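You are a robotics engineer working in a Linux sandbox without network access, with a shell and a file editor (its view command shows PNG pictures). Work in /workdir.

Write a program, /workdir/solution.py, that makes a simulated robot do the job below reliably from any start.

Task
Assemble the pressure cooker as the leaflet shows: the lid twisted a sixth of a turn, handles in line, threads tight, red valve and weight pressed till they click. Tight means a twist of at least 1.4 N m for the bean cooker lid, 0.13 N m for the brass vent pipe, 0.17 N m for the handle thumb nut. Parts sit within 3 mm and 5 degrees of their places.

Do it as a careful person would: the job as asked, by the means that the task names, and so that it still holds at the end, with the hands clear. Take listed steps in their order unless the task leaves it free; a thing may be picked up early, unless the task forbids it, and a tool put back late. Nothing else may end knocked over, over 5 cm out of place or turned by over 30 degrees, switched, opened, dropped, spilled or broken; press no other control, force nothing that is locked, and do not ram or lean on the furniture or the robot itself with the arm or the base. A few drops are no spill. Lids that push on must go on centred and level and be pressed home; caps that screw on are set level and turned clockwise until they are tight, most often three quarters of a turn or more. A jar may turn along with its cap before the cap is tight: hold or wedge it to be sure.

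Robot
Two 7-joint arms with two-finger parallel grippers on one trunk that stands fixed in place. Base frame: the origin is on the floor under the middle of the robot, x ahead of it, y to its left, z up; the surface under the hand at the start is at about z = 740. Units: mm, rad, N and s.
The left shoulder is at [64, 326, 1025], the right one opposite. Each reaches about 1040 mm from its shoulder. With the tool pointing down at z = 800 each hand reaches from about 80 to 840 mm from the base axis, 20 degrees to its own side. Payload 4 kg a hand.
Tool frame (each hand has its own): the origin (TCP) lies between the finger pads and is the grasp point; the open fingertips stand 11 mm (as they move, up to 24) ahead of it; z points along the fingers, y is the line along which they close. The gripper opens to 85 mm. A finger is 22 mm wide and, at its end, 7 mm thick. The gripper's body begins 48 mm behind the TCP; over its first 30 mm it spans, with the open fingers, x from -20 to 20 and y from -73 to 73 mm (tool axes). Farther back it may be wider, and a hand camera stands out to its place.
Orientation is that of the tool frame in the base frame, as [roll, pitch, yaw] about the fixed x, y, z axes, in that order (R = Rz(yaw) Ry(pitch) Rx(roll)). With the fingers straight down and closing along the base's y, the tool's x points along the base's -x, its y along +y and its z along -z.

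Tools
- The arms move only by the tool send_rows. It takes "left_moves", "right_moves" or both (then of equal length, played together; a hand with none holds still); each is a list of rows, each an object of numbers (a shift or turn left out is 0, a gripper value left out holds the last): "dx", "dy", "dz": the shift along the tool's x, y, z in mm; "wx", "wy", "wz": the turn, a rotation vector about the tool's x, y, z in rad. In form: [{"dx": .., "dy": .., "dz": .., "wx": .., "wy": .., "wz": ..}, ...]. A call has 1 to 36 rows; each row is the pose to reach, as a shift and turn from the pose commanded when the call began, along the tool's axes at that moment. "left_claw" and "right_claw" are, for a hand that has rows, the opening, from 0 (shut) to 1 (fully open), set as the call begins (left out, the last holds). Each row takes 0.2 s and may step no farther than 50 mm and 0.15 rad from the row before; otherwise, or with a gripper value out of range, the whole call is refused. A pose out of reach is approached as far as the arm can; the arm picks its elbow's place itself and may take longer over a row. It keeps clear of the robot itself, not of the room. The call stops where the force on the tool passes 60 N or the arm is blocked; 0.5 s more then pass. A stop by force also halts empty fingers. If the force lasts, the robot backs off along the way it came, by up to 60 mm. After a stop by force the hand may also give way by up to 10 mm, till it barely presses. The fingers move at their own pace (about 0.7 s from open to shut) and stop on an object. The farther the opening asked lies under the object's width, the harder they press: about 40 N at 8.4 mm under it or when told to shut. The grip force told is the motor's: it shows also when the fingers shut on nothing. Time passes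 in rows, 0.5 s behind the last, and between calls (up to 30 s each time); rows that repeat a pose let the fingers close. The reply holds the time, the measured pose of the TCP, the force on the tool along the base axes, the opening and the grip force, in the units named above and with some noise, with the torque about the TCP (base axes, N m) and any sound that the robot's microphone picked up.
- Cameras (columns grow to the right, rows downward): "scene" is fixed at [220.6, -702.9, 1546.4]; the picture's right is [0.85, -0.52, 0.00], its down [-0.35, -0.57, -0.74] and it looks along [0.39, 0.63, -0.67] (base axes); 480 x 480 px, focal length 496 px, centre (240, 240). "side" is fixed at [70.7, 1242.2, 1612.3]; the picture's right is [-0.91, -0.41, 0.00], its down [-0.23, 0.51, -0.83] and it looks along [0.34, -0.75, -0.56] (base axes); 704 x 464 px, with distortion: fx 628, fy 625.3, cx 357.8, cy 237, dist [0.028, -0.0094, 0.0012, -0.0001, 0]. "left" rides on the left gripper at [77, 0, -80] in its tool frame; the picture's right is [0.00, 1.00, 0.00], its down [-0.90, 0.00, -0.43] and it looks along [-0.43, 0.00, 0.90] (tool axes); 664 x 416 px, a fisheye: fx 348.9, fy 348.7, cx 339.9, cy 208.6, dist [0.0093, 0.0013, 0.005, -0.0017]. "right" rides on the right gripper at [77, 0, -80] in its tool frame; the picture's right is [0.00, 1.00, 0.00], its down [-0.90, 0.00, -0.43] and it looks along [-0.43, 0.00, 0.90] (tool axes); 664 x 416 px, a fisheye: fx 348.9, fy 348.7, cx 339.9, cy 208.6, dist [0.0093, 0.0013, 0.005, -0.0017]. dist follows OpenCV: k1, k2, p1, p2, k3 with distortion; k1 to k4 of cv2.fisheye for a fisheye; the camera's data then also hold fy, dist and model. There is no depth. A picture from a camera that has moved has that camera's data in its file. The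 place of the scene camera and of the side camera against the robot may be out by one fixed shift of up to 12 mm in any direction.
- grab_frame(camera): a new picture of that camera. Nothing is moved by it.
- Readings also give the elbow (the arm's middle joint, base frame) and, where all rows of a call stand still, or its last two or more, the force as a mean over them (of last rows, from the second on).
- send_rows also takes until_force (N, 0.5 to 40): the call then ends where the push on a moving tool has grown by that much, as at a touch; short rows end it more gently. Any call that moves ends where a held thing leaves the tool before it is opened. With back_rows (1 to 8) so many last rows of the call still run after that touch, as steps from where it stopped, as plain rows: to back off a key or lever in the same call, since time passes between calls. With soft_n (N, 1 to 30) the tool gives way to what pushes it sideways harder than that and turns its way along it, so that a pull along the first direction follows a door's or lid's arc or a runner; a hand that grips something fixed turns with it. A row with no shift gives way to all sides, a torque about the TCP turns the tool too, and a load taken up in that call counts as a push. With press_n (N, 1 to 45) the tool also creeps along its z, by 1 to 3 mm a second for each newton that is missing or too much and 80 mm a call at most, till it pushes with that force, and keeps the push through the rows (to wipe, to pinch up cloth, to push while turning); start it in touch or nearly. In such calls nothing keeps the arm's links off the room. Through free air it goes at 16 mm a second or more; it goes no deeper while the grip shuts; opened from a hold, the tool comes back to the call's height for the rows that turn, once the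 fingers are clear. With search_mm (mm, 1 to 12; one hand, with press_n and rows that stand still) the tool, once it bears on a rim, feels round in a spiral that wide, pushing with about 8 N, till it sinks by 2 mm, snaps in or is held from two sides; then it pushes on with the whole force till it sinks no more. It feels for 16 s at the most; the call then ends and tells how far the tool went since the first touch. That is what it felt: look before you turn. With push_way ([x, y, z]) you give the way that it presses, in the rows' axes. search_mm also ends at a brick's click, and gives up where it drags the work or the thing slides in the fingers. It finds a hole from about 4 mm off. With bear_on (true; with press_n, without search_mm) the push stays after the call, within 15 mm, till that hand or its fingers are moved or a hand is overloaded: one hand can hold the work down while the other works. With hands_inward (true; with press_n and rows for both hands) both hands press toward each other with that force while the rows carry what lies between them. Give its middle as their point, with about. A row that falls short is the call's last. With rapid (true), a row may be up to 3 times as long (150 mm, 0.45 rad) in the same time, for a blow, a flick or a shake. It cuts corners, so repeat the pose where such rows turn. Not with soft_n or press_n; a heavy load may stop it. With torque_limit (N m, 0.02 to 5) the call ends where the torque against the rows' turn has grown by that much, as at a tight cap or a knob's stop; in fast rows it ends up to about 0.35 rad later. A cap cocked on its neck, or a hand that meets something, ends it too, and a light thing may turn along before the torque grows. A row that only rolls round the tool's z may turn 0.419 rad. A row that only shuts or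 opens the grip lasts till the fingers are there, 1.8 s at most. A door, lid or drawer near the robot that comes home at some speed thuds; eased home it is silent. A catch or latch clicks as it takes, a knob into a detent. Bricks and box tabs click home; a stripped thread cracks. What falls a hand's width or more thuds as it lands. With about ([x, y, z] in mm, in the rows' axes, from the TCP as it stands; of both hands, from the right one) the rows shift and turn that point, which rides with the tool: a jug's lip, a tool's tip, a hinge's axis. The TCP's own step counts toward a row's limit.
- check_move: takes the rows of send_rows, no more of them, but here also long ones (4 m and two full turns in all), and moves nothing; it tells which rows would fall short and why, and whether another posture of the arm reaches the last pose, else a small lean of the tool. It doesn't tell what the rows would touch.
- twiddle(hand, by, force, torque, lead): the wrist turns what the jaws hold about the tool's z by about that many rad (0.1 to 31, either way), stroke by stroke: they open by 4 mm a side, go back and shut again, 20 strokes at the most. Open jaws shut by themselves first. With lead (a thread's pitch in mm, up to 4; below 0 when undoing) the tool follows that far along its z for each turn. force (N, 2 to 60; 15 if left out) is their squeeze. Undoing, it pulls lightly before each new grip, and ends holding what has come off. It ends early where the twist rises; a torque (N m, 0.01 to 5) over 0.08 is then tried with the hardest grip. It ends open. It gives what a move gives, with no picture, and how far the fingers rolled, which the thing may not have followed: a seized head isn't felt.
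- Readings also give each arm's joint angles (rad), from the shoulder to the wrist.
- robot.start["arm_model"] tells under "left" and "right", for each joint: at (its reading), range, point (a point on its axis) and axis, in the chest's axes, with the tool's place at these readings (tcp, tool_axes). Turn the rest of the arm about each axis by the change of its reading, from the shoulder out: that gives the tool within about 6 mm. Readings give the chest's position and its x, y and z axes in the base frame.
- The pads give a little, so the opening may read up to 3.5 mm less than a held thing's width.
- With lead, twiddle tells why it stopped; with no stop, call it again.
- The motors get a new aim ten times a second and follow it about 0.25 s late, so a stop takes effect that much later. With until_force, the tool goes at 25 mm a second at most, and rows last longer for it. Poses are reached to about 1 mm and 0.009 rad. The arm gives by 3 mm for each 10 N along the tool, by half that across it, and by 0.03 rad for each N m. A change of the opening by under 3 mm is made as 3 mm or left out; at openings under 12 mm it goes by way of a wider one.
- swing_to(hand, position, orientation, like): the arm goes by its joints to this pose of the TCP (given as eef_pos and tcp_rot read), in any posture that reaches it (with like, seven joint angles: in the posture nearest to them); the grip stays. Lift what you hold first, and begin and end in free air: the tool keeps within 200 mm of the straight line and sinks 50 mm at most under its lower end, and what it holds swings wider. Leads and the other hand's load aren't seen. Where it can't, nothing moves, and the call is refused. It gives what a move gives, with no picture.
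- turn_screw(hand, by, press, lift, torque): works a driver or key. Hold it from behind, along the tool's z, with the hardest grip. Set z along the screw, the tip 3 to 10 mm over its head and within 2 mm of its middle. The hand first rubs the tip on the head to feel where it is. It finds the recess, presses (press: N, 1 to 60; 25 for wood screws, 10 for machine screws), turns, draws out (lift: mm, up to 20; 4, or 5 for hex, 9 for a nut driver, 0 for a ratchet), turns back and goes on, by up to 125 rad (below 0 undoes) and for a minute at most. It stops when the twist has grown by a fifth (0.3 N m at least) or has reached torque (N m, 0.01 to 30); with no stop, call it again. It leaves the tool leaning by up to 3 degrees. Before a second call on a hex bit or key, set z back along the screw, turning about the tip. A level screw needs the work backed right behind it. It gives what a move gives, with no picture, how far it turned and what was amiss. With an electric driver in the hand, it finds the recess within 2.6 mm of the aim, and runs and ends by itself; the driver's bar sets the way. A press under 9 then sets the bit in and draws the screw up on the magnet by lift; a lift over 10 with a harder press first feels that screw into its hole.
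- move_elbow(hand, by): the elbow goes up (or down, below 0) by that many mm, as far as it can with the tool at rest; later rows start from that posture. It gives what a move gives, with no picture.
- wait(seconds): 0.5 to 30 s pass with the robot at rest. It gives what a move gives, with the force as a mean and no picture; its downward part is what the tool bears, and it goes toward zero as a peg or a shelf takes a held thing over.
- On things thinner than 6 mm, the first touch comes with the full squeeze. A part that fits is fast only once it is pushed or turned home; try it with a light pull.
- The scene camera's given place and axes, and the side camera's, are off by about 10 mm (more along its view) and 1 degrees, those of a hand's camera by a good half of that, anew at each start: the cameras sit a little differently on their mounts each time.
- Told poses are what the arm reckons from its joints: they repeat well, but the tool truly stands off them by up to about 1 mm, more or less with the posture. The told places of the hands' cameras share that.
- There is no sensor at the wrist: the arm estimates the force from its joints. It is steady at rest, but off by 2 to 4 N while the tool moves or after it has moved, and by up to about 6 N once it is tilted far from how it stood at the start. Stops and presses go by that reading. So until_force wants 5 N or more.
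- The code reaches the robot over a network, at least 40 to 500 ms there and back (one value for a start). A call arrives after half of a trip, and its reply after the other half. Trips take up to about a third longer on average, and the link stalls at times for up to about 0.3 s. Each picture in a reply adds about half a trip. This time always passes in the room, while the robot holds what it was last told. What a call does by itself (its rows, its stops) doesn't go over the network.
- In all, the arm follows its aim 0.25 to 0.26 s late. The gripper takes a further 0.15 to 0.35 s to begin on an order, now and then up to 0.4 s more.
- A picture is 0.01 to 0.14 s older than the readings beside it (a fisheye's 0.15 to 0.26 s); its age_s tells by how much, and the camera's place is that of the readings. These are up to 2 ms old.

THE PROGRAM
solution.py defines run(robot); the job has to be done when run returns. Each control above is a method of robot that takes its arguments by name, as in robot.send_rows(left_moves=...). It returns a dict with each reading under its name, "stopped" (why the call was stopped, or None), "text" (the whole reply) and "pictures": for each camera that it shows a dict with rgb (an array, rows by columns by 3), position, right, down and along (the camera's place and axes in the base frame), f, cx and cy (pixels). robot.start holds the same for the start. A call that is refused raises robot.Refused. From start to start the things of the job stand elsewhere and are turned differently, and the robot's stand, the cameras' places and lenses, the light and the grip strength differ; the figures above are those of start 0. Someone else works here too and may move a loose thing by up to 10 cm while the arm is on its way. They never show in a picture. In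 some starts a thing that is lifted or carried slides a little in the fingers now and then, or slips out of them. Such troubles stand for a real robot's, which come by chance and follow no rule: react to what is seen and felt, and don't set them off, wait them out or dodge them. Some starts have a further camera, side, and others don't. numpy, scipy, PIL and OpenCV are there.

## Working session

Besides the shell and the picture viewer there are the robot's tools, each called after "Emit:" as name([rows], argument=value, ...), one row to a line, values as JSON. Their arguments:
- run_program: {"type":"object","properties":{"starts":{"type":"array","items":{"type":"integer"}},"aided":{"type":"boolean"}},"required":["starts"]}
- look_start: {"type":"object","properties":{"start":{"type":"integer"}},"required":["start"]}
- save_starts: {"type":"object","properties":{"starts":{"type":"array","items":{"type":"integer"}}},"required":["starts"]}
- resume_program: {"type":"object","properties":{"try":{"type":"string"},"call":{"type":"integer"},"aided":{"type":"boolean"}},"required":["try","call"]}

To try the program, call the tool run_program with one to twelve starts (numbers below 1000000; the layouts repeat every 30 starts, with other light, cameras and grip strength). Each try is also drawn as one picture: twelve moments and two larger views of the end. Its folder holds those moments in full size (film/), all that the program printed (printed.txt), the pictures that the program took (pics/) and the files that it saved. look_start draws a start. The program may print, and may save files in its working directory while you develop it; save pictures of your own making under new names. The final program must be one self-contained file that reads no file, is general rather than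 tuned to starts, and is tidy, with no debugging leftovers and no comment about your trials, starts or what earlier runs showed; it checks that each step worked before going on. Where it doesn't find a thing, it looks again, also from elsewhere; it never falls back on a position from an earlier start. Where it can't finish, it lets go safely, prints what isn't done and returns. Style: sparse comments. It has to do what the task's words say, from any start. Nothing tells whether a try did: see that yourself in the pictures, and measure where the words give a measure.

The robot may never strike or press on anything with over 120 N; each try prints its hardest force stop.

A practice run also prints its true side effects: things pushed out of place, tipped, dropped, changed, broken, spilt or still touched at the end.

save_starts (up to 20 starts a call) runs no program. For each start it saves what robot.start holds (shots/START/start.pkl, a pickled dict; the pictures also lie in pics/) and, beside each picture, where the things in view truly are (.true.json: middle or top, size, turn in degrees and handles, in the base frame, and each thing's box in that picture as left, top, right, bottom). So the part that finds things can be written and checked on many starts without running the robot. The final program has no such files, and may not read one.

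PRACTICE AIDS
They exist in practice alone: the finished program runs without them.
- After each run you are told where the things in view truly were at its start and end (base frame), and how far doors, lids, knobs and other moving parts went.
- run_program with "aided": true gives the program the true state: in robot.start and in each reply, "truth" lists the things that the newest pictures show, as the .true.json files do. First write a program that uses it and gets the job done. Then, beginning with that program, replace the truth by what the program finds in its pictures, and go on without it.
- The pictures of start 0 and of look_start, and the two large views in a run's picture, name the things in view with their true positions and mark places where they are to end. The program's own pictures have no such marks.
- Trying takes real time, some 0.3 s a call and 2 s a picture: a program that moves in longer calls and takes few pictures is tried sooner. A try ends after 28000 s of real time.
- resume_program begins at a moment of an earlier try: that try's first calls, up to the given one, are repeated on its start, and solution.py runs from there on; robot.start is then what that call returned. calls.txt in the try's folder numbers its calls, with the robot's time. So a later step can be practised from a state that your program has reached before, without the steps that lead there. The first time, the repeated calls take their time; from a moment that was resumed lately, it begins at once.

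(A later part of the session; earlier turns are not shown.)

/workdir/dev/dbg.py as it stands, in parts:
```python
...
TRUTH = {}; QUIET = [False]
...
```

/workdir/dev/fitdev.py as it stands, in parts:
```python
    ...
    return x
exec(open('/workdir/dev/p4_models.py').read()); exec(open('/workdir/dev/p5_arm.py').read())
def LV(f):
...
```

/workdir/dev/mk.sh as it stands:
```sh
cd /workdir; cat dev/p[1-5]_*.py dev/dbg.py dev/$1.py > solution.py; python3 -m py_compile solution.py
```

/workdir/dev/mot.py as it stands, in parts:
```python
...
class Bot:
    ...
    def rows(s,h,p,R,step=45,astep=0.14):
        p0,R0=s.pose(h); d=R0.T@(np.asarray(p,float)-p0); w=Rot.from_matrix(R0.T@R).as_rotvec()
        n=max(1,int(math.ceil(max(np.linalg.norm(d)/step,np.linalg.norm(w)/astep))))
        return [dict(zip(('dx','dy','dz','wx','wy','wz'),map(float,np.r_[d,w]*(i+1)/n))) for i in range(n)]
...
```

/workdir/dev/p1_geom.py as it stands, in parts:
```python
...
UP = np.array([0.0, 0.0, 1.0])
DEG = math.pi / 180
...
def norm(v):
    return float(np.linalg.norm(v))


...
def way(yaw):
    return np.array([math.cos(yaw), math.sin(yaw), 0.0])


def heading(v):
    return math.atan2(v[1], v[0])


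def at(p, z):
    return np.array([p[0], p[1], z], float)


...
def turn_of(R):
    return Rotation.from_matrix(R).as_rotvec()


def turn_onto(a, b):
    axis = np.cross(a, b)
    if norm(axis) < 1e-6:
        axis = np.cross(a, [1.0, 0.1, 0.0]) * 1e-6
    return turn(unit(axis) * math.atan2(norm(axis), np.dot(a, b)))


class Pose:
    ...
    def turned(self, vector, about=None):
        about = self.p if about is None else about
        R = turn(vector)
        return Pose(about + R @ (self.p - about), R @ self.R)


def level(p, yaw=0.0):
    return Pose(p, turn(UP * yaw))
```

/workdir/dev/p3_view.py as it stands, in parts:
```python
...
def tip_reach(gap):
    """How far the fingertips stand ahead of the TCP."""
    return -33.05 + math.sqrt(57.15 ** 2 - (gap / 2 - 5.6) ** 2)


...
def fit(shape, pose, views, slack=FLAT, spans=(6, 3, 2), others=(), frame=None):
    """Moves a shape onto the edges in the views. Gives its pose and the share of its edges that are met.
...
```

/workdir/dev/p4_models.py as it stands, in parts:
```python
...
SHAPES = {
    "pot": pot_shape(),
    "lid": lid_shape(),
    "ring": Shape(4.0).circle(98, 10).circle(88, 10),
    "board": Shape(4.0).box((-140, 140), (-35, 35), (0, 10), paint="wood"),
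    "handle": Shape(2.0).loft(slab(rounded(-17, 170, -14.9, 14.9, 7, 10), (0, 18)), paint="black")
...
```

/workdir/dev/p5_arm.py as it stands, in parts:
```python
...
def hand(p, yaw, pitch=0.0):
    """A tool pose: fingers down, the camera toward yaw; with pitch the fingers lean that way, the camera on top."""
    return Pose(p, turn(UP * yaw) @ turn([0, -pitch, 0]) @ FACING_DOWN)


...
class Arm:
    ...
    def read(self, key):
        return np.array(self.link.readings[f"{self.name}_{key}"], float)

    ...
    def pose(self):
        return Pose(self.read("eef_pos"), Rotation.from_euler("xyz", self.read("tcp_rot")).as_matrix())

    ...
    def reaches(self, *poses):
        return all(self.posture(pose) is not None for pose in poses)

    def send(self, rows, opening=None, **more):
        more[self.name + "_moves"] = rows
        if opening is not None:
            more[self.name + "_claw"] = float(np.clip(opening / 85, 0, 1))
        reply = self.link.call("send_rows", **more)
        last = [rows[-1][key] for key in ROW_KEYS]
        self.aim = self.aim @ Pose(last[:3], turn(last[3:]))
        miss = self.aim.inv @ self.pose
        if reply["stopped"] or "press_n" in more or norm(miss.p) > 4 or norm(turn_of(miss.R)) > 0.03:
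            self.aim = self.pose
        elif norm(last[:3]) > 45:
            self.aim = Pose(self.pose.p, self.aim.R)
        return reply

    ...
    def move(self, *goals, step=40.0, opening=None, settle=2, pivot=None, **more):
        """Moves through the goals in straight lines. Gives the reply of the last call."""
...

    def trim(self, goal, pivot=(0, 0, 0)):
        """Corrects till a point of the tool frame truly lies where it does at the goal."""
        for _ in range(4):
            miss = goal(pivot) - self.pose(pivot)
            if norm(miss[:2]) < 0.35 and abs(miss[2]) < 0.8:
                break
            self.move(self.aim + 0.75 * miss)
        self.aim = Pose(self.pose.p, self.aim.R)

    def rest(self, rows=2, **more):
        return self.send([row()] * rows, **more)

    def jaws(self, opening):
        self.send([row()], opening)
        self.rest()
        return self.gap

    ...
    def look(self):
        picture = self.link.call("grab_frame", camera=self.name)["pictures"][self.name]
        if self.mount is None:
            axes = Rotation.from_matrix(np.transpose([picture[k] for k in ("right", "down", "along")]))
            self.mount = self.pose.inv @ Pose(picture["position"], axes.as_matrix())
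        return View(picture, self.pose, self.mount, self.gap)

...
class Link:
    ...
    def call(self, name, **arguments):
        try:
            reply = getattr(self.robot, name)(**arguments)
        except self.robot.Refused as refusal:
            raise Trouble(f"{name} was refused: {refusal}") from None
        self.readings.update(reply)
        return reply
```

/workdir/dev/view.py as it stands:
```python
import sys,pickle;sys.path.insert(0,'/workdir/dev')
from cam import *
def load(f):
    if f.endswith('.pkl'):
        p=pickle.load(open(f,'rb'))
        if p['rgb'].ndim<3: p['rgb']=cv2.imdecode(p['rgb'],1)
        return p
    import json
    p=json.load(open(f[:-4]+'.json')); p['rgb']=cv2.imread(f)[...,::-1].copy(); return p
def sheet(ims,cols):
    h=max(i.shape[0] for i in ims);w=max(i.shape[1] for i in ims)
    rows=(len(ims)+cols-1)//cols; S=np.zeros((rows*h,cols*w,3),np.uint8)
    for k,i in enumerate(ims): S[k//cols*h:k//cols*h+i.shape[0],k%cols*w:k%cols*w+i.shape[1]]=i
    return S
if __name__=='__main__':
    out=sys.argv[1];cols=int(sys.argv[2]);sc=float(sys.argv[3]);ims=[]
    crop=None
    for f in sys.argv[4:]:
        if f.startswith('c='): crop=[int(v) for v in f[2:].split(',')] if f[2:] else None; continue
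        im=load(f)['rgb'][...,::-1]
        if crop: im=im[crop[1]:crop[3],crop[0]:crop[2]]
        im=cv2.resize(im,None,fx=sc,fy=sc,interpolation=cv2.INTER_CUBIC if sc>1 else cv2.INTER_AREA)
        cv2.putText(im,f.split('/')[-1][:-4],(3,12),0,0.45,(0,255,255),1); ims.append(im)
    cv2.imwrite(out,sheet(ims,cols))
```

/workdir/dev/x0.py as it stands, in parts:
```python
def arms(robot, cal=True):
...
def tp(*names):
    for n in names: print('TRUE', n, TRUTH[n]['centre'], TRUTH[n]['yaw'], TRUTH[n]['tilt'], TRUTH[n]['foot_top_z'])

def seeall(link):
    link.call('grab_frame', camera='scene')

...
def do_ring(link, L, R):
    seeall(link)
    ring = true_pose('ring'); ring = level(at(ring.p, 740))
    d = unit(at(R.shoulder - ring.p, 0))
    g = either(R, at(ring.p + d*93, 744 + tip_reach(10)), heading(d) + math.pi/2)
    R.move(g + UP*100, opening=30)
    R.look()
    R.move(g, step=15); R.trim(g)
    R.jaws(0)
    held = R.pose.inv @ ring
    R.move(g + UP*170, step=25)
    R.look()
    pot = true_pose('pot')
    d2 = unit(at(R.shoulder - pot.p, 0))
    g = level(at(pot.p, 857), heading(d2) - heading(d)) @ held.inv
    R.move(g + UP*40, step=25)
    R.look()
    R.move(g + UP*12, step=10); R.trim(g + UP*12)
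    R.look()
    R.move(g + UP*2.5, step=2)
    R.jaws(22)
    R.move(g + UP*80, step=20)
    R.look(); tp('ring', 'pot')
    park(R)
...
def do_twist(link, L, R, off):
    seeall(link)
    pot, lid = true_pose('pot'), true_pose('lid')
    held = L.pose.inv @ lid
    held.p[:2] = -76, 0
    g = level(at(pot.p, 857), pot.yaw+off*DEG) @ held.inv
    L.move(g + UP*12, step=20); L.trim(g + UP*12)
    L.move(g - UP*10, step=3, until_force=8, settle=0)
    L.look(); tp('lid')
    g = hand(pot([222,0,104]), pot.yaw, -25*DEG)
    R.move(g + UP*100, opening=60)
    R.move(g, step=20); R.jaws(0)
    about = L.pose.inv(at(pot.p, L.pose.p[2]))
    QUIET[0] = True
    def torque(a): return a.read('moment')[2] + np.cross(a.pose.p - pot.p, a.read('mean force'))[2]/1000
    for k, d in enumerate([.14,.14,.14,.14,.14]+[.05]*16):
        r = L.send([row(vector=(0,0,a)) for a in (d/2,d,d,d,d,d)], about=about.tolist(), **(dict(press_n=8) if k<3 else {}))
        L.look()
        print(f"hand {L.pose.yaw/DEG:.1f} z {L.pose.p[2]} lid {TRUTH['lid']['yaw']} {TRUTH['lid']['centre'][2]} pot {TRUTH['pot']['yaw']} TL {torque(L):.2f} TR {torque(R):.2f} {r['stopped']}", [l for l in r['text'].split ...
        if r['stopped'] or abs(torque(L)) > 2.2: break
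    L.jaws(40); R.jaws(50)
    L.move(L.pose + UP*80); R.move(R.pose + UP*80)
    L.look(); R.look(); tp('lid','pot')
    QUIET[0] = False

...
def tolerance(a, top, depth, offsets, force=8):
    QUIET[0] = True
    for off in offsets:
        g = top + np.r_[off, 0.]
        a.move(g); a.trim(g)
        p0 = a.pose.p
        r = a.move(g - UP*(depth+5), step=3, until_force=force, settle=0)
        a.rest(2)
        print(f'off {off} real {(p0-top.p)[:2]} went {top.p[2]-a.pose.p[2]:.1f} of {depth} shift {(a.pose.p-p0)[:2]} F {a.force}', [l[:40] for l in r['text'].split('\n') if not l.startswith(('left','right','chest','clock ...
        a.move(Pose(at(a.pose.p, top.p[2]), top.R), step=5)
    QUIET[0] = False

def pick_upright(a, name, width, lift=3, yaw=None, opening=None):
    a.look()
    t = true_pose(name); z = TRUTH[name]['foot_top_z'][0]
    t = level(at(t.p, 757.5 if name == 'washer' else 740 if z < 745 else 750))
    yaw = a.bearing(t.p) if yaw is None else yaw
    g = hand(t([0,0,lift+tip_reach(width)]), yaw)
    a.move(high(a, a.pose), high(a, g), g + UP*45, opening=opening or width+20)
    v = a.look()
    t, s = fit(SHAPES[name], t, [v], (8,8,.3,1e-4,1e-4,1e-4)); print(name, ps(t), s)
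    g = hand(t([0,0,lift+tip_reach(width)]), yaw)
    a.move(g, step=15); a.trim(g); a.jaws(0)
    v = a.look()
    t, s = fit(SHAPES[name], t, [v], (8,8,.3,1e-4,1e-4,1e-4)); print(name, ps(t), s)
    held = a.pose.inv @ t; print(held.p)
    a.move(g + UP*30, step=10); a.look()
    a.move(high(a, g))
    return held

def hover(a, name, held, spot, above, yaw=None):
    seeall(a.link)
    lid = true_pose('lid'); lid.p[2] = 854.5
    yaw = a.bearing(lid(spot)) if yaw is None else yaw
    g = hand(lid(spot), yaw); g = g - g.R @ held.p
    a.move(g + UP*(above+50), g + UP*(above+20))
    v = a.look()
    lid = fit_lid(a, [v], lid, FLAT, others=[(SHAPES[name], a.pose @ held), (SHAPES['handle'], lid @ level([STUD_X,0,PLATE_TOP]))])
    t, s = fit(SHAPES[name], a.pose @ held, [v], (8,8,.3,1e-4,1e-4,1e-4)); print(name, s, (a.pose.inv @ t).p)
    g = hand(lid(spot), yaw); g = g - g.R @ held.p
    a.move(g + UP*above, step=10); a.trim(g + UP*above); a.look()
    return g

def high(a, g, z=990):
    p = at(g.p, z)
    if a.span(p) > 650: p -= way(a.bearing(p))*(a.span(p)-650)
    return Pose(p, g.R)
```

```bash
cd /workdir; python3 - <<'EOF'
s=open('dev/p5_arm.py').read()
a=s.index("    def trim("); b=s.index("    def rest(self")
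s=s[:a]+'''    def approach(self, goal, back=UP, **more):
        """Comes to a goal in short moves, each of which corrects what the one before has missed."""
        for distance in (9, 4.5, 0):
            reply = self.move(goal + back * distance, step=15, **more)
        return reply

'''+s[b:]
s=s.replace('''        elif norm(last[:3]) > 45:
            self.aim = Pose(self.pose.p, self.aim.R)
''','''        elif norm(last[:3]) > 2 and rows[-1] == rows[-2:][0] and "until_force" not in more:
            self.aim = self.aim + (self.pose.p - self.aim.p) * (0.9 if norm(last[:3]) > 45 else 0.5)
''')
open('dev/p5_arm.py','w').write(s)
s=open('dev/x0.py').read()
s=s.replace("a.move(g, step=15); a.trim(g); a.jaws(0)","a.approach(g); a.jaws(grip)").replace("yaw=None, opening=None):","yaw=None, opening=None, grip=0):")
s=s.replace("a.move(g + UP*above, step=10); a.trim(g + UP*above); a.look()","a.approach(g + UP*above); a.look()")
s=s.replace("a.move(g); a.trim(g)","a.approach(g)")
s=s.replace("R.move(g, step=15); R.trim(g)","R.approach(g)").replace("R.move(g + UP*12, step=10); R.trim(g + UP*12)","R.approach(g + UP*12)").replace("L.move(g + UP*12, step=20); L.trim(g + UP*12)","L.approach(g + UP*12)")
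s=s.replace("757.5 if name","758 if name")
open('dev/x0.py','w').write(s)
EOF
cat > dev/e5b.py <<'EOF'

def run(robot):
    link, L, R = arms(robot, False)
    R.rest(3)
    R.jaws(35); R.move(R.pose + UP*40); R.look(); tp('valve')
    held = pick_upright(R, 'washer', 22.8, lift=-5, yaw=0., grip=19)
    g = hover(R, 'washer', held, [0,0,55], 8)
    R.move(g - UP*7, step=2, until_force=6, settle=0); R.look(); tp('washer','lid')
    R.jaws(35); R.move(R.pose + UP*40); R.look(); tp('washer', 'pipe')
    p = np.array(TRUTH['pipe']['centre'])
    R.move(high(R, R.pose), hand(at(p, 990), 0), hand(p + UP*70, 0), opening=60); R.look()
    R.move(hand(p + UP*70, 90*DEG)); R.look()
    R.move(hand(p + UP*70, -90*DEG)); R.look()
EOF
cat dev/x0.py dev/e5b.py > dev/e5.py; sh dev/mk.sh e5; head -3 runs/029_start4/printed.txt
```

```text
  #1 417.8 twid r {'by': 3,'force': 15,'torque': 0.25,'lead': 1.0} p[591.4,-27.1,934.9] F[1.3,-1.7,0.4] M[0.1,0.15,-0.01] g36.1/0.1 fingers rolled: 3.002 | strokes: 3{'stopped': None,'fingers rolled': 3.002,'strokes': 3}
  #2 419.2 send r  p[591.1,-27.3,985.2] F[0.2,-1.4,-1.5] M[0.1,0.03,0.07] g36.1/0.1 
  #3 look right
```

Emit:
resume_program(try="029_start4", call=189, aided=true)

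```text
start 4: the program ran to its end; ended at 508 s after 37 calls; force stops 0; side effects: none; picture: runs/031_start4/film.png
truly, at the start (base frame, mm): bean cooker pot middle [600.0, -32.0, 801.0], turned -90.0 degrees; cooker sealing ring middle [707.0, -404.0, 745.0], turned -65.0 degrees; cooker lid handle middle [424.0, 100.0, 749.0], turned -85.0 degrees; valve washer middle [459.0, -220.0, 759.0], turned -93.0 degrees; bean cooker lid middle [651.0, 401.0, 773.0], turned 27.0 degrees; handle thumb nut middle [411.0, -102.0, 746.0], turned -78.0 degrees; red safety valve middle [736.0, -146.0, 750.0], turned -131.0 degrees; brass vent pipe middle [586.0, -402.0, 749.0], turned 163.0 degrees; valve weight middle [401.0, -39.0, 756.0], turned -8.0 degrees; valve board middle [455.0, -275.0, 753.0], turned -93.0 degrees
truly, at the end (base frame, mm): bean cooker pot middle [590.0, -24.0, 801.0], turned -96.0 degrees; cooker lid handle middle [583.0, -104.0, 900.0], turned -96.0 degrees; valve washer middle [598.0, 47.0, 899.0], turned -66.0 degrees; bean cooker lid middle [595.0, 19.0, 888.0], turned -96.0 degrees; handle thumb nut middle [590.0, -27.0, 915.0], turned -29.0 degrees; red safety valve middle [604.0, 102.0, 897.0], turned -97.0 degrees; brass vent pipe middle [584.0, -405.0, 750.0], turned 175.0 degrees; valve weight middle [401.0, -39.0, 756.0], turned -8.0 degrees; valve board middle [455.0, -275.0, 753.0], turned -93.0 degrees
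21.4,821.8] F[1.3,-1.2,-1.3] M[0.02,-0.03,-0.01] g43.2/0.1 
  #8 look right
washer [ 459.5 -221.   758. ] yaw 0.0 tilt 0.0 0.3598108390446118
  #9 469.2 send r  p[459.4,-221.3,785.6] F[-1.0,-2.9,-0.9] M[0.28,-0.18,0.05] g43.2/0.1 
  #10 470.4 send r  p[459.7,-221.2,781.7] F[-1.2,-1.1,-2.1] M[0.08,-0.19,0.15] g43.2/0.0 
  #11 471.6 send r  p[460.1,-221.1,776.3] F[-0.3,-1.1,-2.2] M[-0.02,-0.1,0.09] g43.2/0.1 
  #12 473.5 send r {'right_claw': 0.22} p[460.2,-221.0,776.4] F[-0.7,-1.2,-2.2] M[0.01,-0.17,0.08] g22.8/16.5 
  #13 474.5 send r  p[460.2,-221.0,776.4] F[-0.5,-0.9,-2.0] M[-0.04,-0.13,0.08] g22.8/16.6 
  #14 look right
washer [ 458.8 -220.8  757.8] yaw 0.0 tilt 0.0 0.38917646034644304
[-1.5 -0.2 18.6]
  #15 476.5 send r  p[459.5,-220.5,806.5] F[-0.9,-0.5,-0.9] M[-0.02,-0.21,-0.03] g22.8/16.7 
  #16 look right
  #17 478.7 send r  p[458.5,-220.1,990.2] F[0.9,-2.5,-0.5] M[0.27,0.1,0.0] g22.8/16.3 
  #19 481.8 send r  p[598.7,48.1,956.1] F[-0.8,-1.8,-1.6] M[0.06,-0.16,-0.04] g22.8/16.8 
  #20 look right
lid fit [599.5  47.8 854.3] -92.69 score 0.30
washer 0.45616102888467036 [-0.5 -0.2 18.5]
  #21 483.3 send r  p[600.4,48.2,945.0] F[-0.3,-2.7,-0.8] M[0.25,-0.09,0.2] g22.8/16.8 
  #22 484.6 send r  p[600.9,48.7,941.1] F[-0.4,-2.3,-3.2] M[0.37,-0.14,0.17] g22.8/17.1 
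  #23 485.8 send r  p[601.0,48.5,935.5] F[-1.4,-0.5,-1.2] M[0.0,-0.21,0.09] g22.8/17.2 
  #24 look right
  #25 488.2 send r {'until_force': 6} p[600.7,48.3,927.7] F[-0.5,-1.6,-1.3] M[0.03,-0.15,0.22] g22.8/16.4 stopped in row 8 (right hand): FORCE; 
  #26 look right
TRUE washer [599.0, 48.0, 911.0] -59.0 8 [908.0, 914.0]
TRUE lid [595.0, 19.0, 888.0] -96.0 0 [855.0, 921.0]
  #27 489.6 send r {'right_claw': 0.41} p[600.8,48.3,928.0] F[-0.5,-1.5,-1.4] M[0.03,-0.14,0.22] g34.7/0.1 
  #28 490.6 send r  p[600.8,48.3,928.0] F[-0.7,-1.4,-1.2] M[0.01,-0.17,0.22] g34.7/0.1 
  #29 492.0 send r  p[601.0,48.6,968.5] F[1.5,-1.6,-1.1] M[0.21,0.17,0.06] g34.7/0.0 
  #30 look right
TRUE washer [598.0, 47.0, 899.0] -66.0 0 [897.0, 900.0]
TRUE pipe [584.0, -405.0, 750.0] 175.0 90 [735.0, 764.0]
  #31 496.8 send r {'right_claw': 0.71} p[584.2,-404.7,820.2] F[-0.5,-1.7,-0.1] M[0.23,0.09,-0.01] g60.0/0.2 
  #32 look right
  #33 500.7 send r  p[584.6,-405.3,820.3] F[1.2,-1.2,0.1] M[-0.07,0.03,0.23] g60.0/0.0 
  #34 look right
  #35 505.5 send r  p[584.3,-405.4,820.4] F[-0.4,-2.9,1.4] M[0.35,-0.18,0.04] g60.0/0.0 
  #36 507.9 send r  p[584.4,-404.8,819.8] F[0.0,-3.4,1.1] M[0.27,-0.12,0.04] g60.0/0.0 
  #37 look right
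```

```bash
cd /workdir; python3 dev/view.py v/1.png 3 2.5 c=250,120,430,290 runs/031_start4/v0032.pkl runs/031_start4/v0034.pkl runs/031_start4/v0037.pkl c=250,170,430,340 runs/031_start4/v0014.pkl runs/031_start4/v0024.pkl runs/031_start4/v0030.pkl
```

```text
(no output)
```

View /workdir/v/1.png

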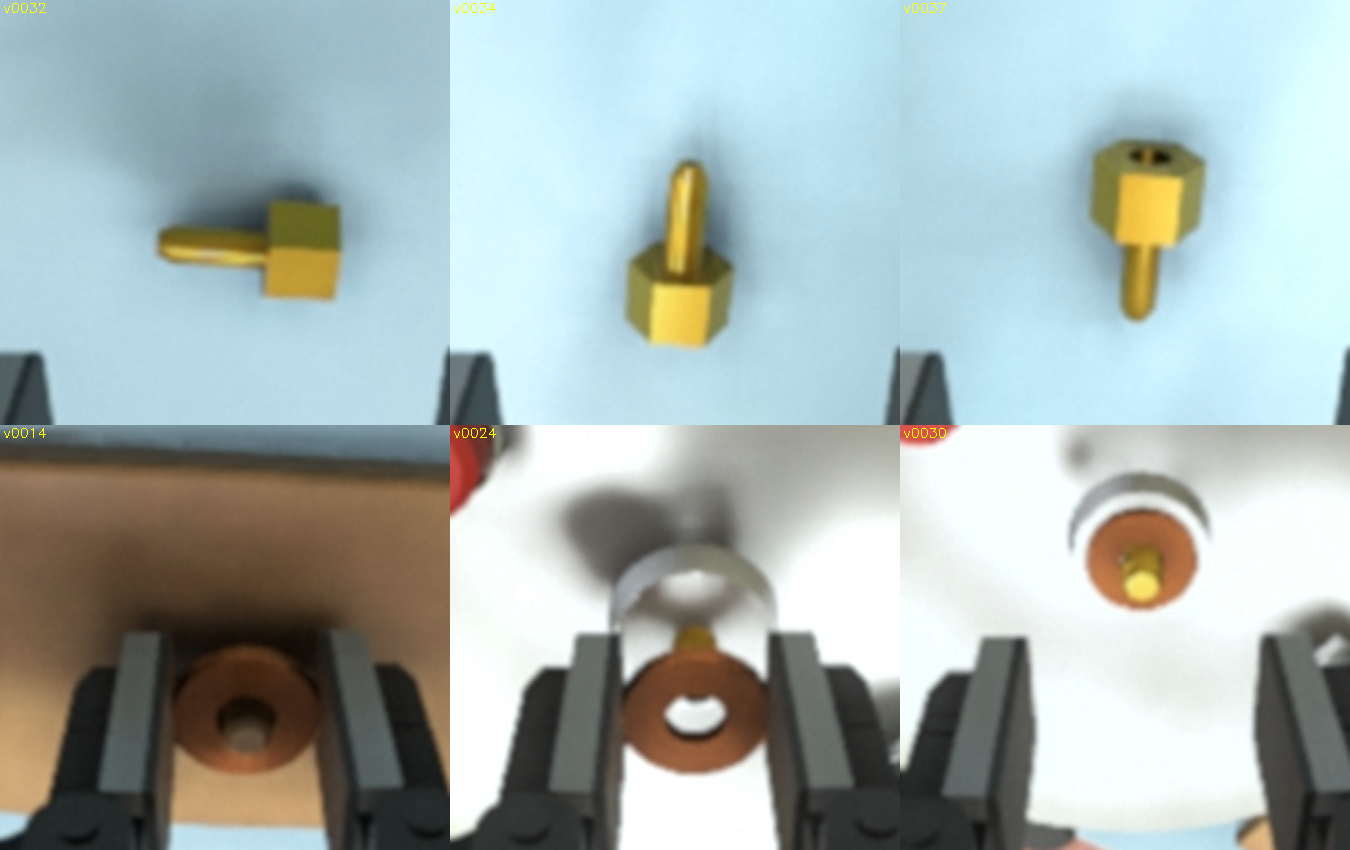

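```bash
cd /workdir; cat > dev/e5b.py <<'EOF'

def run(robot):
    link, L, R = arms(robot, False)
    v = R.look()
    a = way(85*DEG)
    p = Pose(np.array([584,-405,749.5]) - 18*a, np.c_[np.cross(UP, a), UP, a])
    p = p @ level([0,0,0], 0)
    best = max((fit(SHAPES['pipe'], p @ level([0,0,0], y), [v], (8,8,.5,.02,.02,.2)) for y in (0, 30*DEG)), key=lambda r: r[1])
    p = best[0]; print(p.p, p.axis, best[1])
    c = p([0,0,8]); yaw = heading(p.axis)
    g = hand(c, yaw, -30*DEG); g = g - g.axis*(tip_reach(22)-5)
    R.move(g - g.axis*50, opening=40); R.look()
    R.approach(g, -g.axis); R.jaws(0); R.look()
    held = R.pose.inv @ p
    R.move(g + UP*30)
    g2 = g.turned(turn_of(turn_onto(p.axis, UP)), c)
    g2 = g2 + (at(c, 741) - (g2 @ held).p)
    print(R.reaches(g), R.reaches(g2), g2.p, g2.axis)
    R.move(g2 + UP*30); R.look(); tp('pipe')
    R.approach(g2); R.look(); tp('pipe')
    R.jaws(40); R.move(g2 - g2.axis*40 + UP*10); R.look(); tp('pipe')
    R.move(hand(at(c, 900), 0))
    held = pick_upright(R, 'pipe', 20, lift=3, yaw=0.)
    g = hover(R, 'pipe', held, [0,0,55], 3)
    R.move(g - UP*15, step=1.5, until_force=6, settle=0); R.look(); tp('pipe','lid')
EOF
cat dev/x0.py dev/e5b.py > dev/e5.py; sh dev/mk.sh e5; tail -1 runs/031_start4/calls.txt
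```

```text
226 508.0 s grab_frame
```

Emit:
resume_program(try="031_start4", call=222, aided=true)

```text
start 4: the program ran to its end; ended at 554 s after 43 calls; force stops 0; side effects: pc vent is still touched; picture: runs/032_start4/film.png
truly, at the start (base frame, mm): bean cooker pot middle [600.0, -32.0, 801.0], turned -90.0 degrees; cooker sealing ring middle [707.0, -404.0, 745.0], turned -65.0 degrees; cooker lid handle middle [424.0, 100.0, 749.0], turned -85.0 degrees; valve washer middle [459.0, -220.0, 759.0], turned -93.0 degrees; bean cooker lid middle [651.0, 401.0, 773.0], turned 27.0 degrees; handle thumb nut middle [411.0, -102.0, 746.0], turned -78.0 degrees; red safety valve middle [736.0, -146.0, 750.0], turned -131.0 degrees; brass vent pipe middle [586.0, -402.0, 749.0], turned 163.0 degrees; valve weight middle [401.0, -39.0, 756.0], turned -8.0 degrees; valve board middle [455.0, -275.0, 753.0], turned -93.0 degrees
truly, at the end (base frame, mm): bean cooker pot middle [590.0, -23.0, 801.0], turned -96.0 degrees; cooker lid handle middle [583.0, -103.0, 900.0], turned -96.0 degrees; valve washer middle [598.0, 48.0, 899.0], turned -66.0 degrees; bean cooker lid middle [595.0, 20.0, 888.0], turned -96.0 degrees; handle thumb nut middle [590.0, -26.0, 915.0], turned -29.0 degrees; red safety valve middle [604.0, 103.0, 897.0], turned -97.0 degrees; brass vent pipe middle [598.0, 48.0, 923.0], turned -174.0 degrees; valve weight middle [401.0, -39.0, 756.0], turned -8.0 degrees; pressure cooker leaflet middle [960.0, 40.0, 873.0], turned -88.0 degrees; valve board middle [455.0, -275.0, 753.0], turned -93.0 degrees
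44.0 
  #14 517.6 send r  p[580.5,-431.6,763.0] F[3.1,0.9,-1.5] M[-0.3,0.1,0.39] g22.1/43.5 
  #15 518.8 send r  p[580.6,-431.8,760.8] F[2.1,2.1,2.6] M[-0.27,0.21,0.32] g22.1/43.9 
  #16 look right
TRUE pipe [582.0, -414.0, 762.0] 145.0 0 [744.0, 780.0]
  #17 520.7 send r {'right_claw': 0.47} p[580.6,-431.7,760.8] F[3.1,1.8,-0.9] M[-0.28,0.19,0.26] g39.6/0.1 
  #18 521.7 send r  p[580.6,-431.7,760.8] F[3.1,1.8,-0.9] M[-0.27,0.2,0.27] g39.6/0.0 
  #19 523.1 send r  p[577.0,-466.1,787.3] F[3.1,1.7,-0.5] M[-0.1,-0.01,0.44] g39.6/0.0 
  #20 look right
TRUE pipe [582.0, -415.0, 758.0] 146.0 0 [740.0, 776.0]
  #21 527.9 send r  p[582.3,-420.4,888.7] F[-0.6,-2.8,-0.9] M[0.34,-0.19,0.14] g39.6/0.1 
  #22 529.4 send r  p[581.9,-415.4,900.5] F[1.0,-0.6,-0.2] M[-0.04,-0.02,-0.03] g39.6/0.1 
  #23 look right
  #24 532.4 send r {'right_claw': 0.47} p[581.9,-415.4,811.4] F[-1.1,-3.3,0.1] M[0.35,-0.31,0.17] g39.6/0.0 
  #25 look right
pipe [ 582.7 -416.   740. ] yaw -0.0 tilt 0.0 0.3320021098766078
  #26 534.2 send r  p[583.3,-415.5,775.9] F[-1.1,-0.2,0.1] M[-0.12,-0.25,0.0] g39.6/0.1 
  #27 535.4 send r  p[582.2,-416.0,771.5] F[-0.6,-0.7,-0.7] M[-0.04,-0.11,-0.01] g39.6/0.1 
  #28 536.7 send r  p[582.9,-416.4,766.4] F[-0.2,0.5,-1.8] M[-0.23,0.02,-0.11] g39.6/0.0 
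  #29 538.1 send r {'right_claw': 0.0} p[583.0,-416.3,766.6] F[-0.1,0.8,-1.5] M[-0.24,0.03,-0.11] g19.1/43.8 
  #30 539.1 send r  p[583.0,-416.3,766.6] F[0.0,0.6,-1.6] M[-0.21,0.04,-0.11] g19.1/44.0 
  #31 look right
pipe [ 581.1 -416.2  739.9] yaw -0.0 tilt 0.0 0.3785209310173922
[-1.9 -0.1 26.7]
  #32 541.1 send r  p[583.1,-416.4,797.4] F[-0.2,-0.6,-1.2] M[0.0,-0.06,0.0] g19.1/43.9 
  #33 look right
  #34 543.4 send r  p[582.5,-414.7,989.9] F[2.6,-1.2,-0.3] M[0.12,0.29,-0.04] g19.1/43.8 
  #36 547.2 send r  p[600.6,48.9,958.1] F[0.4,-0.9,-1.6] M[0.03,0.0,-0.02] g19.1/43.4 
  #37 look right
lid fit [599.5  47.9 854.4] -92.56 score 0.29
pipe 0.3912341850345558 [-1.4 -0.1 26.7]
  #38 548.6 send r  p[601.5,48.5,947.9] F[2.2,-1.6,-2.1] M[0.11,0.33,0.13] g19.1/43.9 
  #39 549.9 send r  p[601.8,48.4,943.0] F[2.2,-2.4,-1.4] M[0.1,0.24,0.02] g19.1/43.6 
  #40 551.1 send r  p[600.8,48.8,939.5] F[0.2,-2.3,-2.1] M[0.24,0.06,0.11] g19.1/44.2 
  #41 look right
  #42 553.7 send r {'until_force': 6} p[600.6,48.7,931.6] F[2.6,-2.6,-0.1] M[0.3,0.36,0.03] g19.1/43.7 stopped in row 9 (right hand): FORCE; 
  #43 look right
TRUE pipe [598.0, 48.0, 923.0] -174.0 0 [905.0, 941.0]
TRUE lid [595.0, 20.0, 888.0] -96.0 0 [855.0, 921.0]
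```

```bash
cd /workdir; cat > dev/e5b.py <<'EOF'

def run(robot):
    link, L, R = arms(robot, False)
    for k in range(7):
        r = link.call('twiddle', hand='right', by=12, force=15, torque=0.2, lead=1.0)
        R.aim = R.pose
        R.look(); tp('pipe','lid')
        if r['fingers rolled'] < 11.9: break
    print(r['text'][-700:])
    R.move(R.pose + UP*60); R.look()
    seeall(link)
    g = hand(at(TRUTH['nut']['centre'], 909.5+3+23.8), 0)
    R.move(g + UP*60, opening=36); R.approach(g)
    for k in range(3):
        r = link.call('twiddle', hand='right', by=12, force=15, torque=0.26, lead=1.0)
        R.aim = R.pose
        R.look(); tp('nut','lid')
        if r['fingers rolled'] < 11.9: break
    R.move(R.pose + UP*60)
EOF
cat dev/x0.py dev/e5b.py > dev/e5.py; sh dev/mk.sh e5; tail -1 runs/032_start4/calls.txt
```

```text
265 553.8 s grab_frame
```

Emit:
resume_program(try="032_start4", call=264, aided=true)

```text
start 4: the program ran to its end; ended at 705 s after 16 calls; force stops 0; side effects: none; picture: runs/033_start4/film.png
truly, at the start (base frame, mm): bean cooker pot middle [600.0, -32.0, 801.0], turned -90.0 degrees; cooker sealing ring middle [707.0, -404.0, 745.0], turned -65.0 degrees; cooker lid handle middle [424.0, 100.0, 749.0], turned -85.0 degrees; valve washer middle [459.0, -220.0, 759.0], turned -93.0 degrees; bean cooker lid middle [651.0, 401.0, 773.0], turned 27.0 degrees; handle thumb nut middle [411.0, -102.0, 746.0], turned -78.0 degrees; red safety valve middle [736.0, -146.0, 750.0], turned -131.0 degrees; brass vent pipe middle [586.0, -402.0, 749.0], turned 163.0 degrees; valve weight middle [401.0, -39.0, 756.0], turned -8.0 degrees; valve board middle [455.0, -275.0, 753.0], turned -93.0 degrees
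truly, at the end (base frame, mm): bean cooker pot middle [588.0, -21.0, 801.0], turned -102.0 degrees; cooker lid handle middle [573.0, -100.0, 900.0], turned -102.0 degrees; valve washer middle [603.0, 49.0, 899.0], turned -71.0 degrees; bean cooker lid middle [597.0, 21.0, 888.0], turned -101.0 degrees; handle thumb nut middle [588.0, -24.0, 915.0], turned -59.0 degrees; red safety valve middle [614.0, 103.0, 897.0], turned -102.0 degrees; brass vent pipe middle [603.0, 49.0, 918.0], turned 178.0 degrees; valve weight middle [401.0, -39.0, 756.0], turned -8.0 degrees; valve board middle [455.0, -275.0, 753.0], turned -93.0 degrees; pressure cooker leaflet middle [960.0, 40.0, 873.0], turned -88.0 degrees
2,'force': 15,'torque': 0.2,'lead': 1.0} p[599.2,48.2,928.0] F[0.4,-1.7,-1.8] M[0.26,0.11,-0.01] g29.2/0.0 fingers rolled: 12.008 | strokes: 5{'stopped': None,'fingers rolled': 12.008,'strokes': 5}
  #4 look right
TRUE pipe [599.0, 49.0, 918.0] -111.0 0 [900.0, 936.0]
TRUE lid [595.0, 20.0, 888.0] -96.0 0 [855.0, 921.0]
  #5 682.7 twid r {'by': 12,'force': 15,'torque': 0.2,'lead': 1.0} p[599.6,47.6,927.1] F[1.4,-1.0,-0.3] M[-0.06,0.29,0.08] g29.2/0.1 fingers rolled: 1.1 | strokes: 3 | stopped: the twist at the wrist rose to the torque asked for{'stopped': 'the twist at the wrist rose to the torque asked for','fingers rolled': 1.1,'strokes': 3}
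  #6 look right
TRUE pipe [598.0, 48.0, 918.0] -177.0 0 [900.0, 936.0]
TRUE lid [595.0, 19.0, 888.0] -96.0 0 [855.0, 921.0]
: [-0.02, 0.13, -0.09]
left_finger_gap: 45.3
left_grasp_force: 0.1
left_joint angles: [-0.401, 0.237, -0.223, 1.576, 0.056, 1.33, 0.171]
left_elbow: [148.1, 373.1, 1433.9]
right_eef_pos: [599.6, 47.6, 927.1]
right_tcp_rot: [-3.138, -0.003, 0.582]
right_ft_force: [1.4, -1.0, -0.3]
right_mean force: [1.28, -1.12, -0.45]
right_moment: [-0.06, 0.29, 0.08]
right_finger_gap: 29.2
right_grasp_force: 0.1
right_joint angles: [0.579, 0.963, -0.093, 0.705, 0.073, 1.473, -0.058]
right_elbow: [352.0, -146.1, 1265.8]
chest position: [0.0, -0.2, 1024.8]
chest axes: [[1.0, 0.0, 0.0], [0.0, 1.0, 0.0], [0.0, 0.0, 1.0]]
fingers rolled: 1.1
strokes: 3
stopped: the twist at the wrist rose to the torque asked for
  #7 684.3 send r  p[598.9,47.6,987.1] F[1.2,-0.5,0.3] M[0.0,0.0,-0.01] g29.2/0.0 
  #8 look right
  #10 686.7 send r {'right_claw': 0.42} p[589.9,-26.0,996.5] F[-1.3,0.5,-1.2] M[-0.15,-0.26,0.19] g36.1/0.0 
  #11 688.6 send r  p[590.4,-25.9,945.0] F[-0.5,-1.6,0.9] M[0.03,-0.23,0.15] g36.1/0.2 
  #12 689.8 send r  p[590.3,-26.2,940.7] F[-0.8,-0.8,-1.3] M[-0.04,-0.27,0.09] g36.1/0.1 
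  #13 691.0 send r  p[589.3,-25.7,936.4] F[-0.9,-0.5,-0.7] M[-0.1,-0.21,0.13] g36.1/0.0 
  #14 703.5 twid r {'by': 12,'force': 15,'torque': 0.26,'lead': 1.0} p[590.0,-26.1,936.7] F[1.3,-1.5,0.1] M[0.19,0.07,0.1] g36.8/0.0 fingers rolled: 0.367 | strokes: 2 | stopped: the twist at the wrist rose to the torque asked for{'stopped': 'the twist at the wrist rose to the torque asked for','fingers rolled': 0.367,'strokes': 2}
  #15 look right
TRUE nut [588.0, -24.0, 915.0] -59.0 0 [909.0, 921.0]
TRUE lid [597.0, 21.0, 888.0] -101.0 0 [855.0, 921.0]
  #16 705.1 send r  p[590.4,-26.2,996.2] F[0.0,-3.4,-1.4] M[0.54,-0.04,-0.08] g36.8/0.0
```

```bash
cd /workdir; grep -E "twid|TRUE (pipe|nut)" $(ls -d runs/* | tail -1)/printed.txt | cut -c1-400
```

```text
  #1 602.4 twid r {'by': 12,'force': 15,'torque': 0.2,'lead': 1.0} p[599.7,48.4,929.7] F[1.1,-0.2,-2.1] M[0.06,0.25,0.12] g29.2/0.1 fingers rolled: 12.008 | strokes: 5{'stopped': None,'fingers rolled': 12.008,'strokes': 5}
TRUE pipe [599.0, 49.0, 921.0] -143.0 0 [903.0, 939.0]
  #3 659.6 twid r {'by': 12,'force': 15,'torque': 0.2,'lead': 1.0} p[599.2,48.2,928.0] F[0.4,-1.7,-1.8] M[0.26,0.11,-0.01] g29.2/0.0 fingers rolled: 12.008 | strokes: 5{'stopped': None,'fingers rolled': 12.008,'strokes': 5}
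TRUE pipe [599.0, 49.0, 918.0] -111.0 0 [900.0, 936.0]
  #5 682.7 twid r {'by': 12,'force': 15,'torque': 0.2,'lead': 1.0} p[599.6,47.6,927.1] F[1.4,-1.0,-0.3] M[-0.06,0.29,0.08] g29.2/0.1 fingers rolled: 1.1 | strokes: 3 | stopped: the twist at the wrist rose to the torque asked for{'stopped': 'the twist at the wrist rose to the torque asked for','fingers rolled': 1.1,'strokes': 3}
TRUE pipe [598.0, 48.0, 918.0] -177.0 0 [900.0, 936.0]
  #14 703.5 twid r {'by': 12,'force': 15,'torque': 0.26,'lead': 1.0} p[590.0,-26.1,936.7] F[1.3,-1.5,0.1] M[0.19,0.07,0.1] g36.8/0.0 fingers rolled: 0.367 | strokes: 2 | stopped: the twist at the wrist rose to the torque asked for{'stopped': 'the twist at the wrist rose to the torque asked for','fingers rolled': 0.367,'strokes': 2}
TRUE nut [588.0, -24.0, 915.0] -59.0 0 [909.0, 921.0]
```

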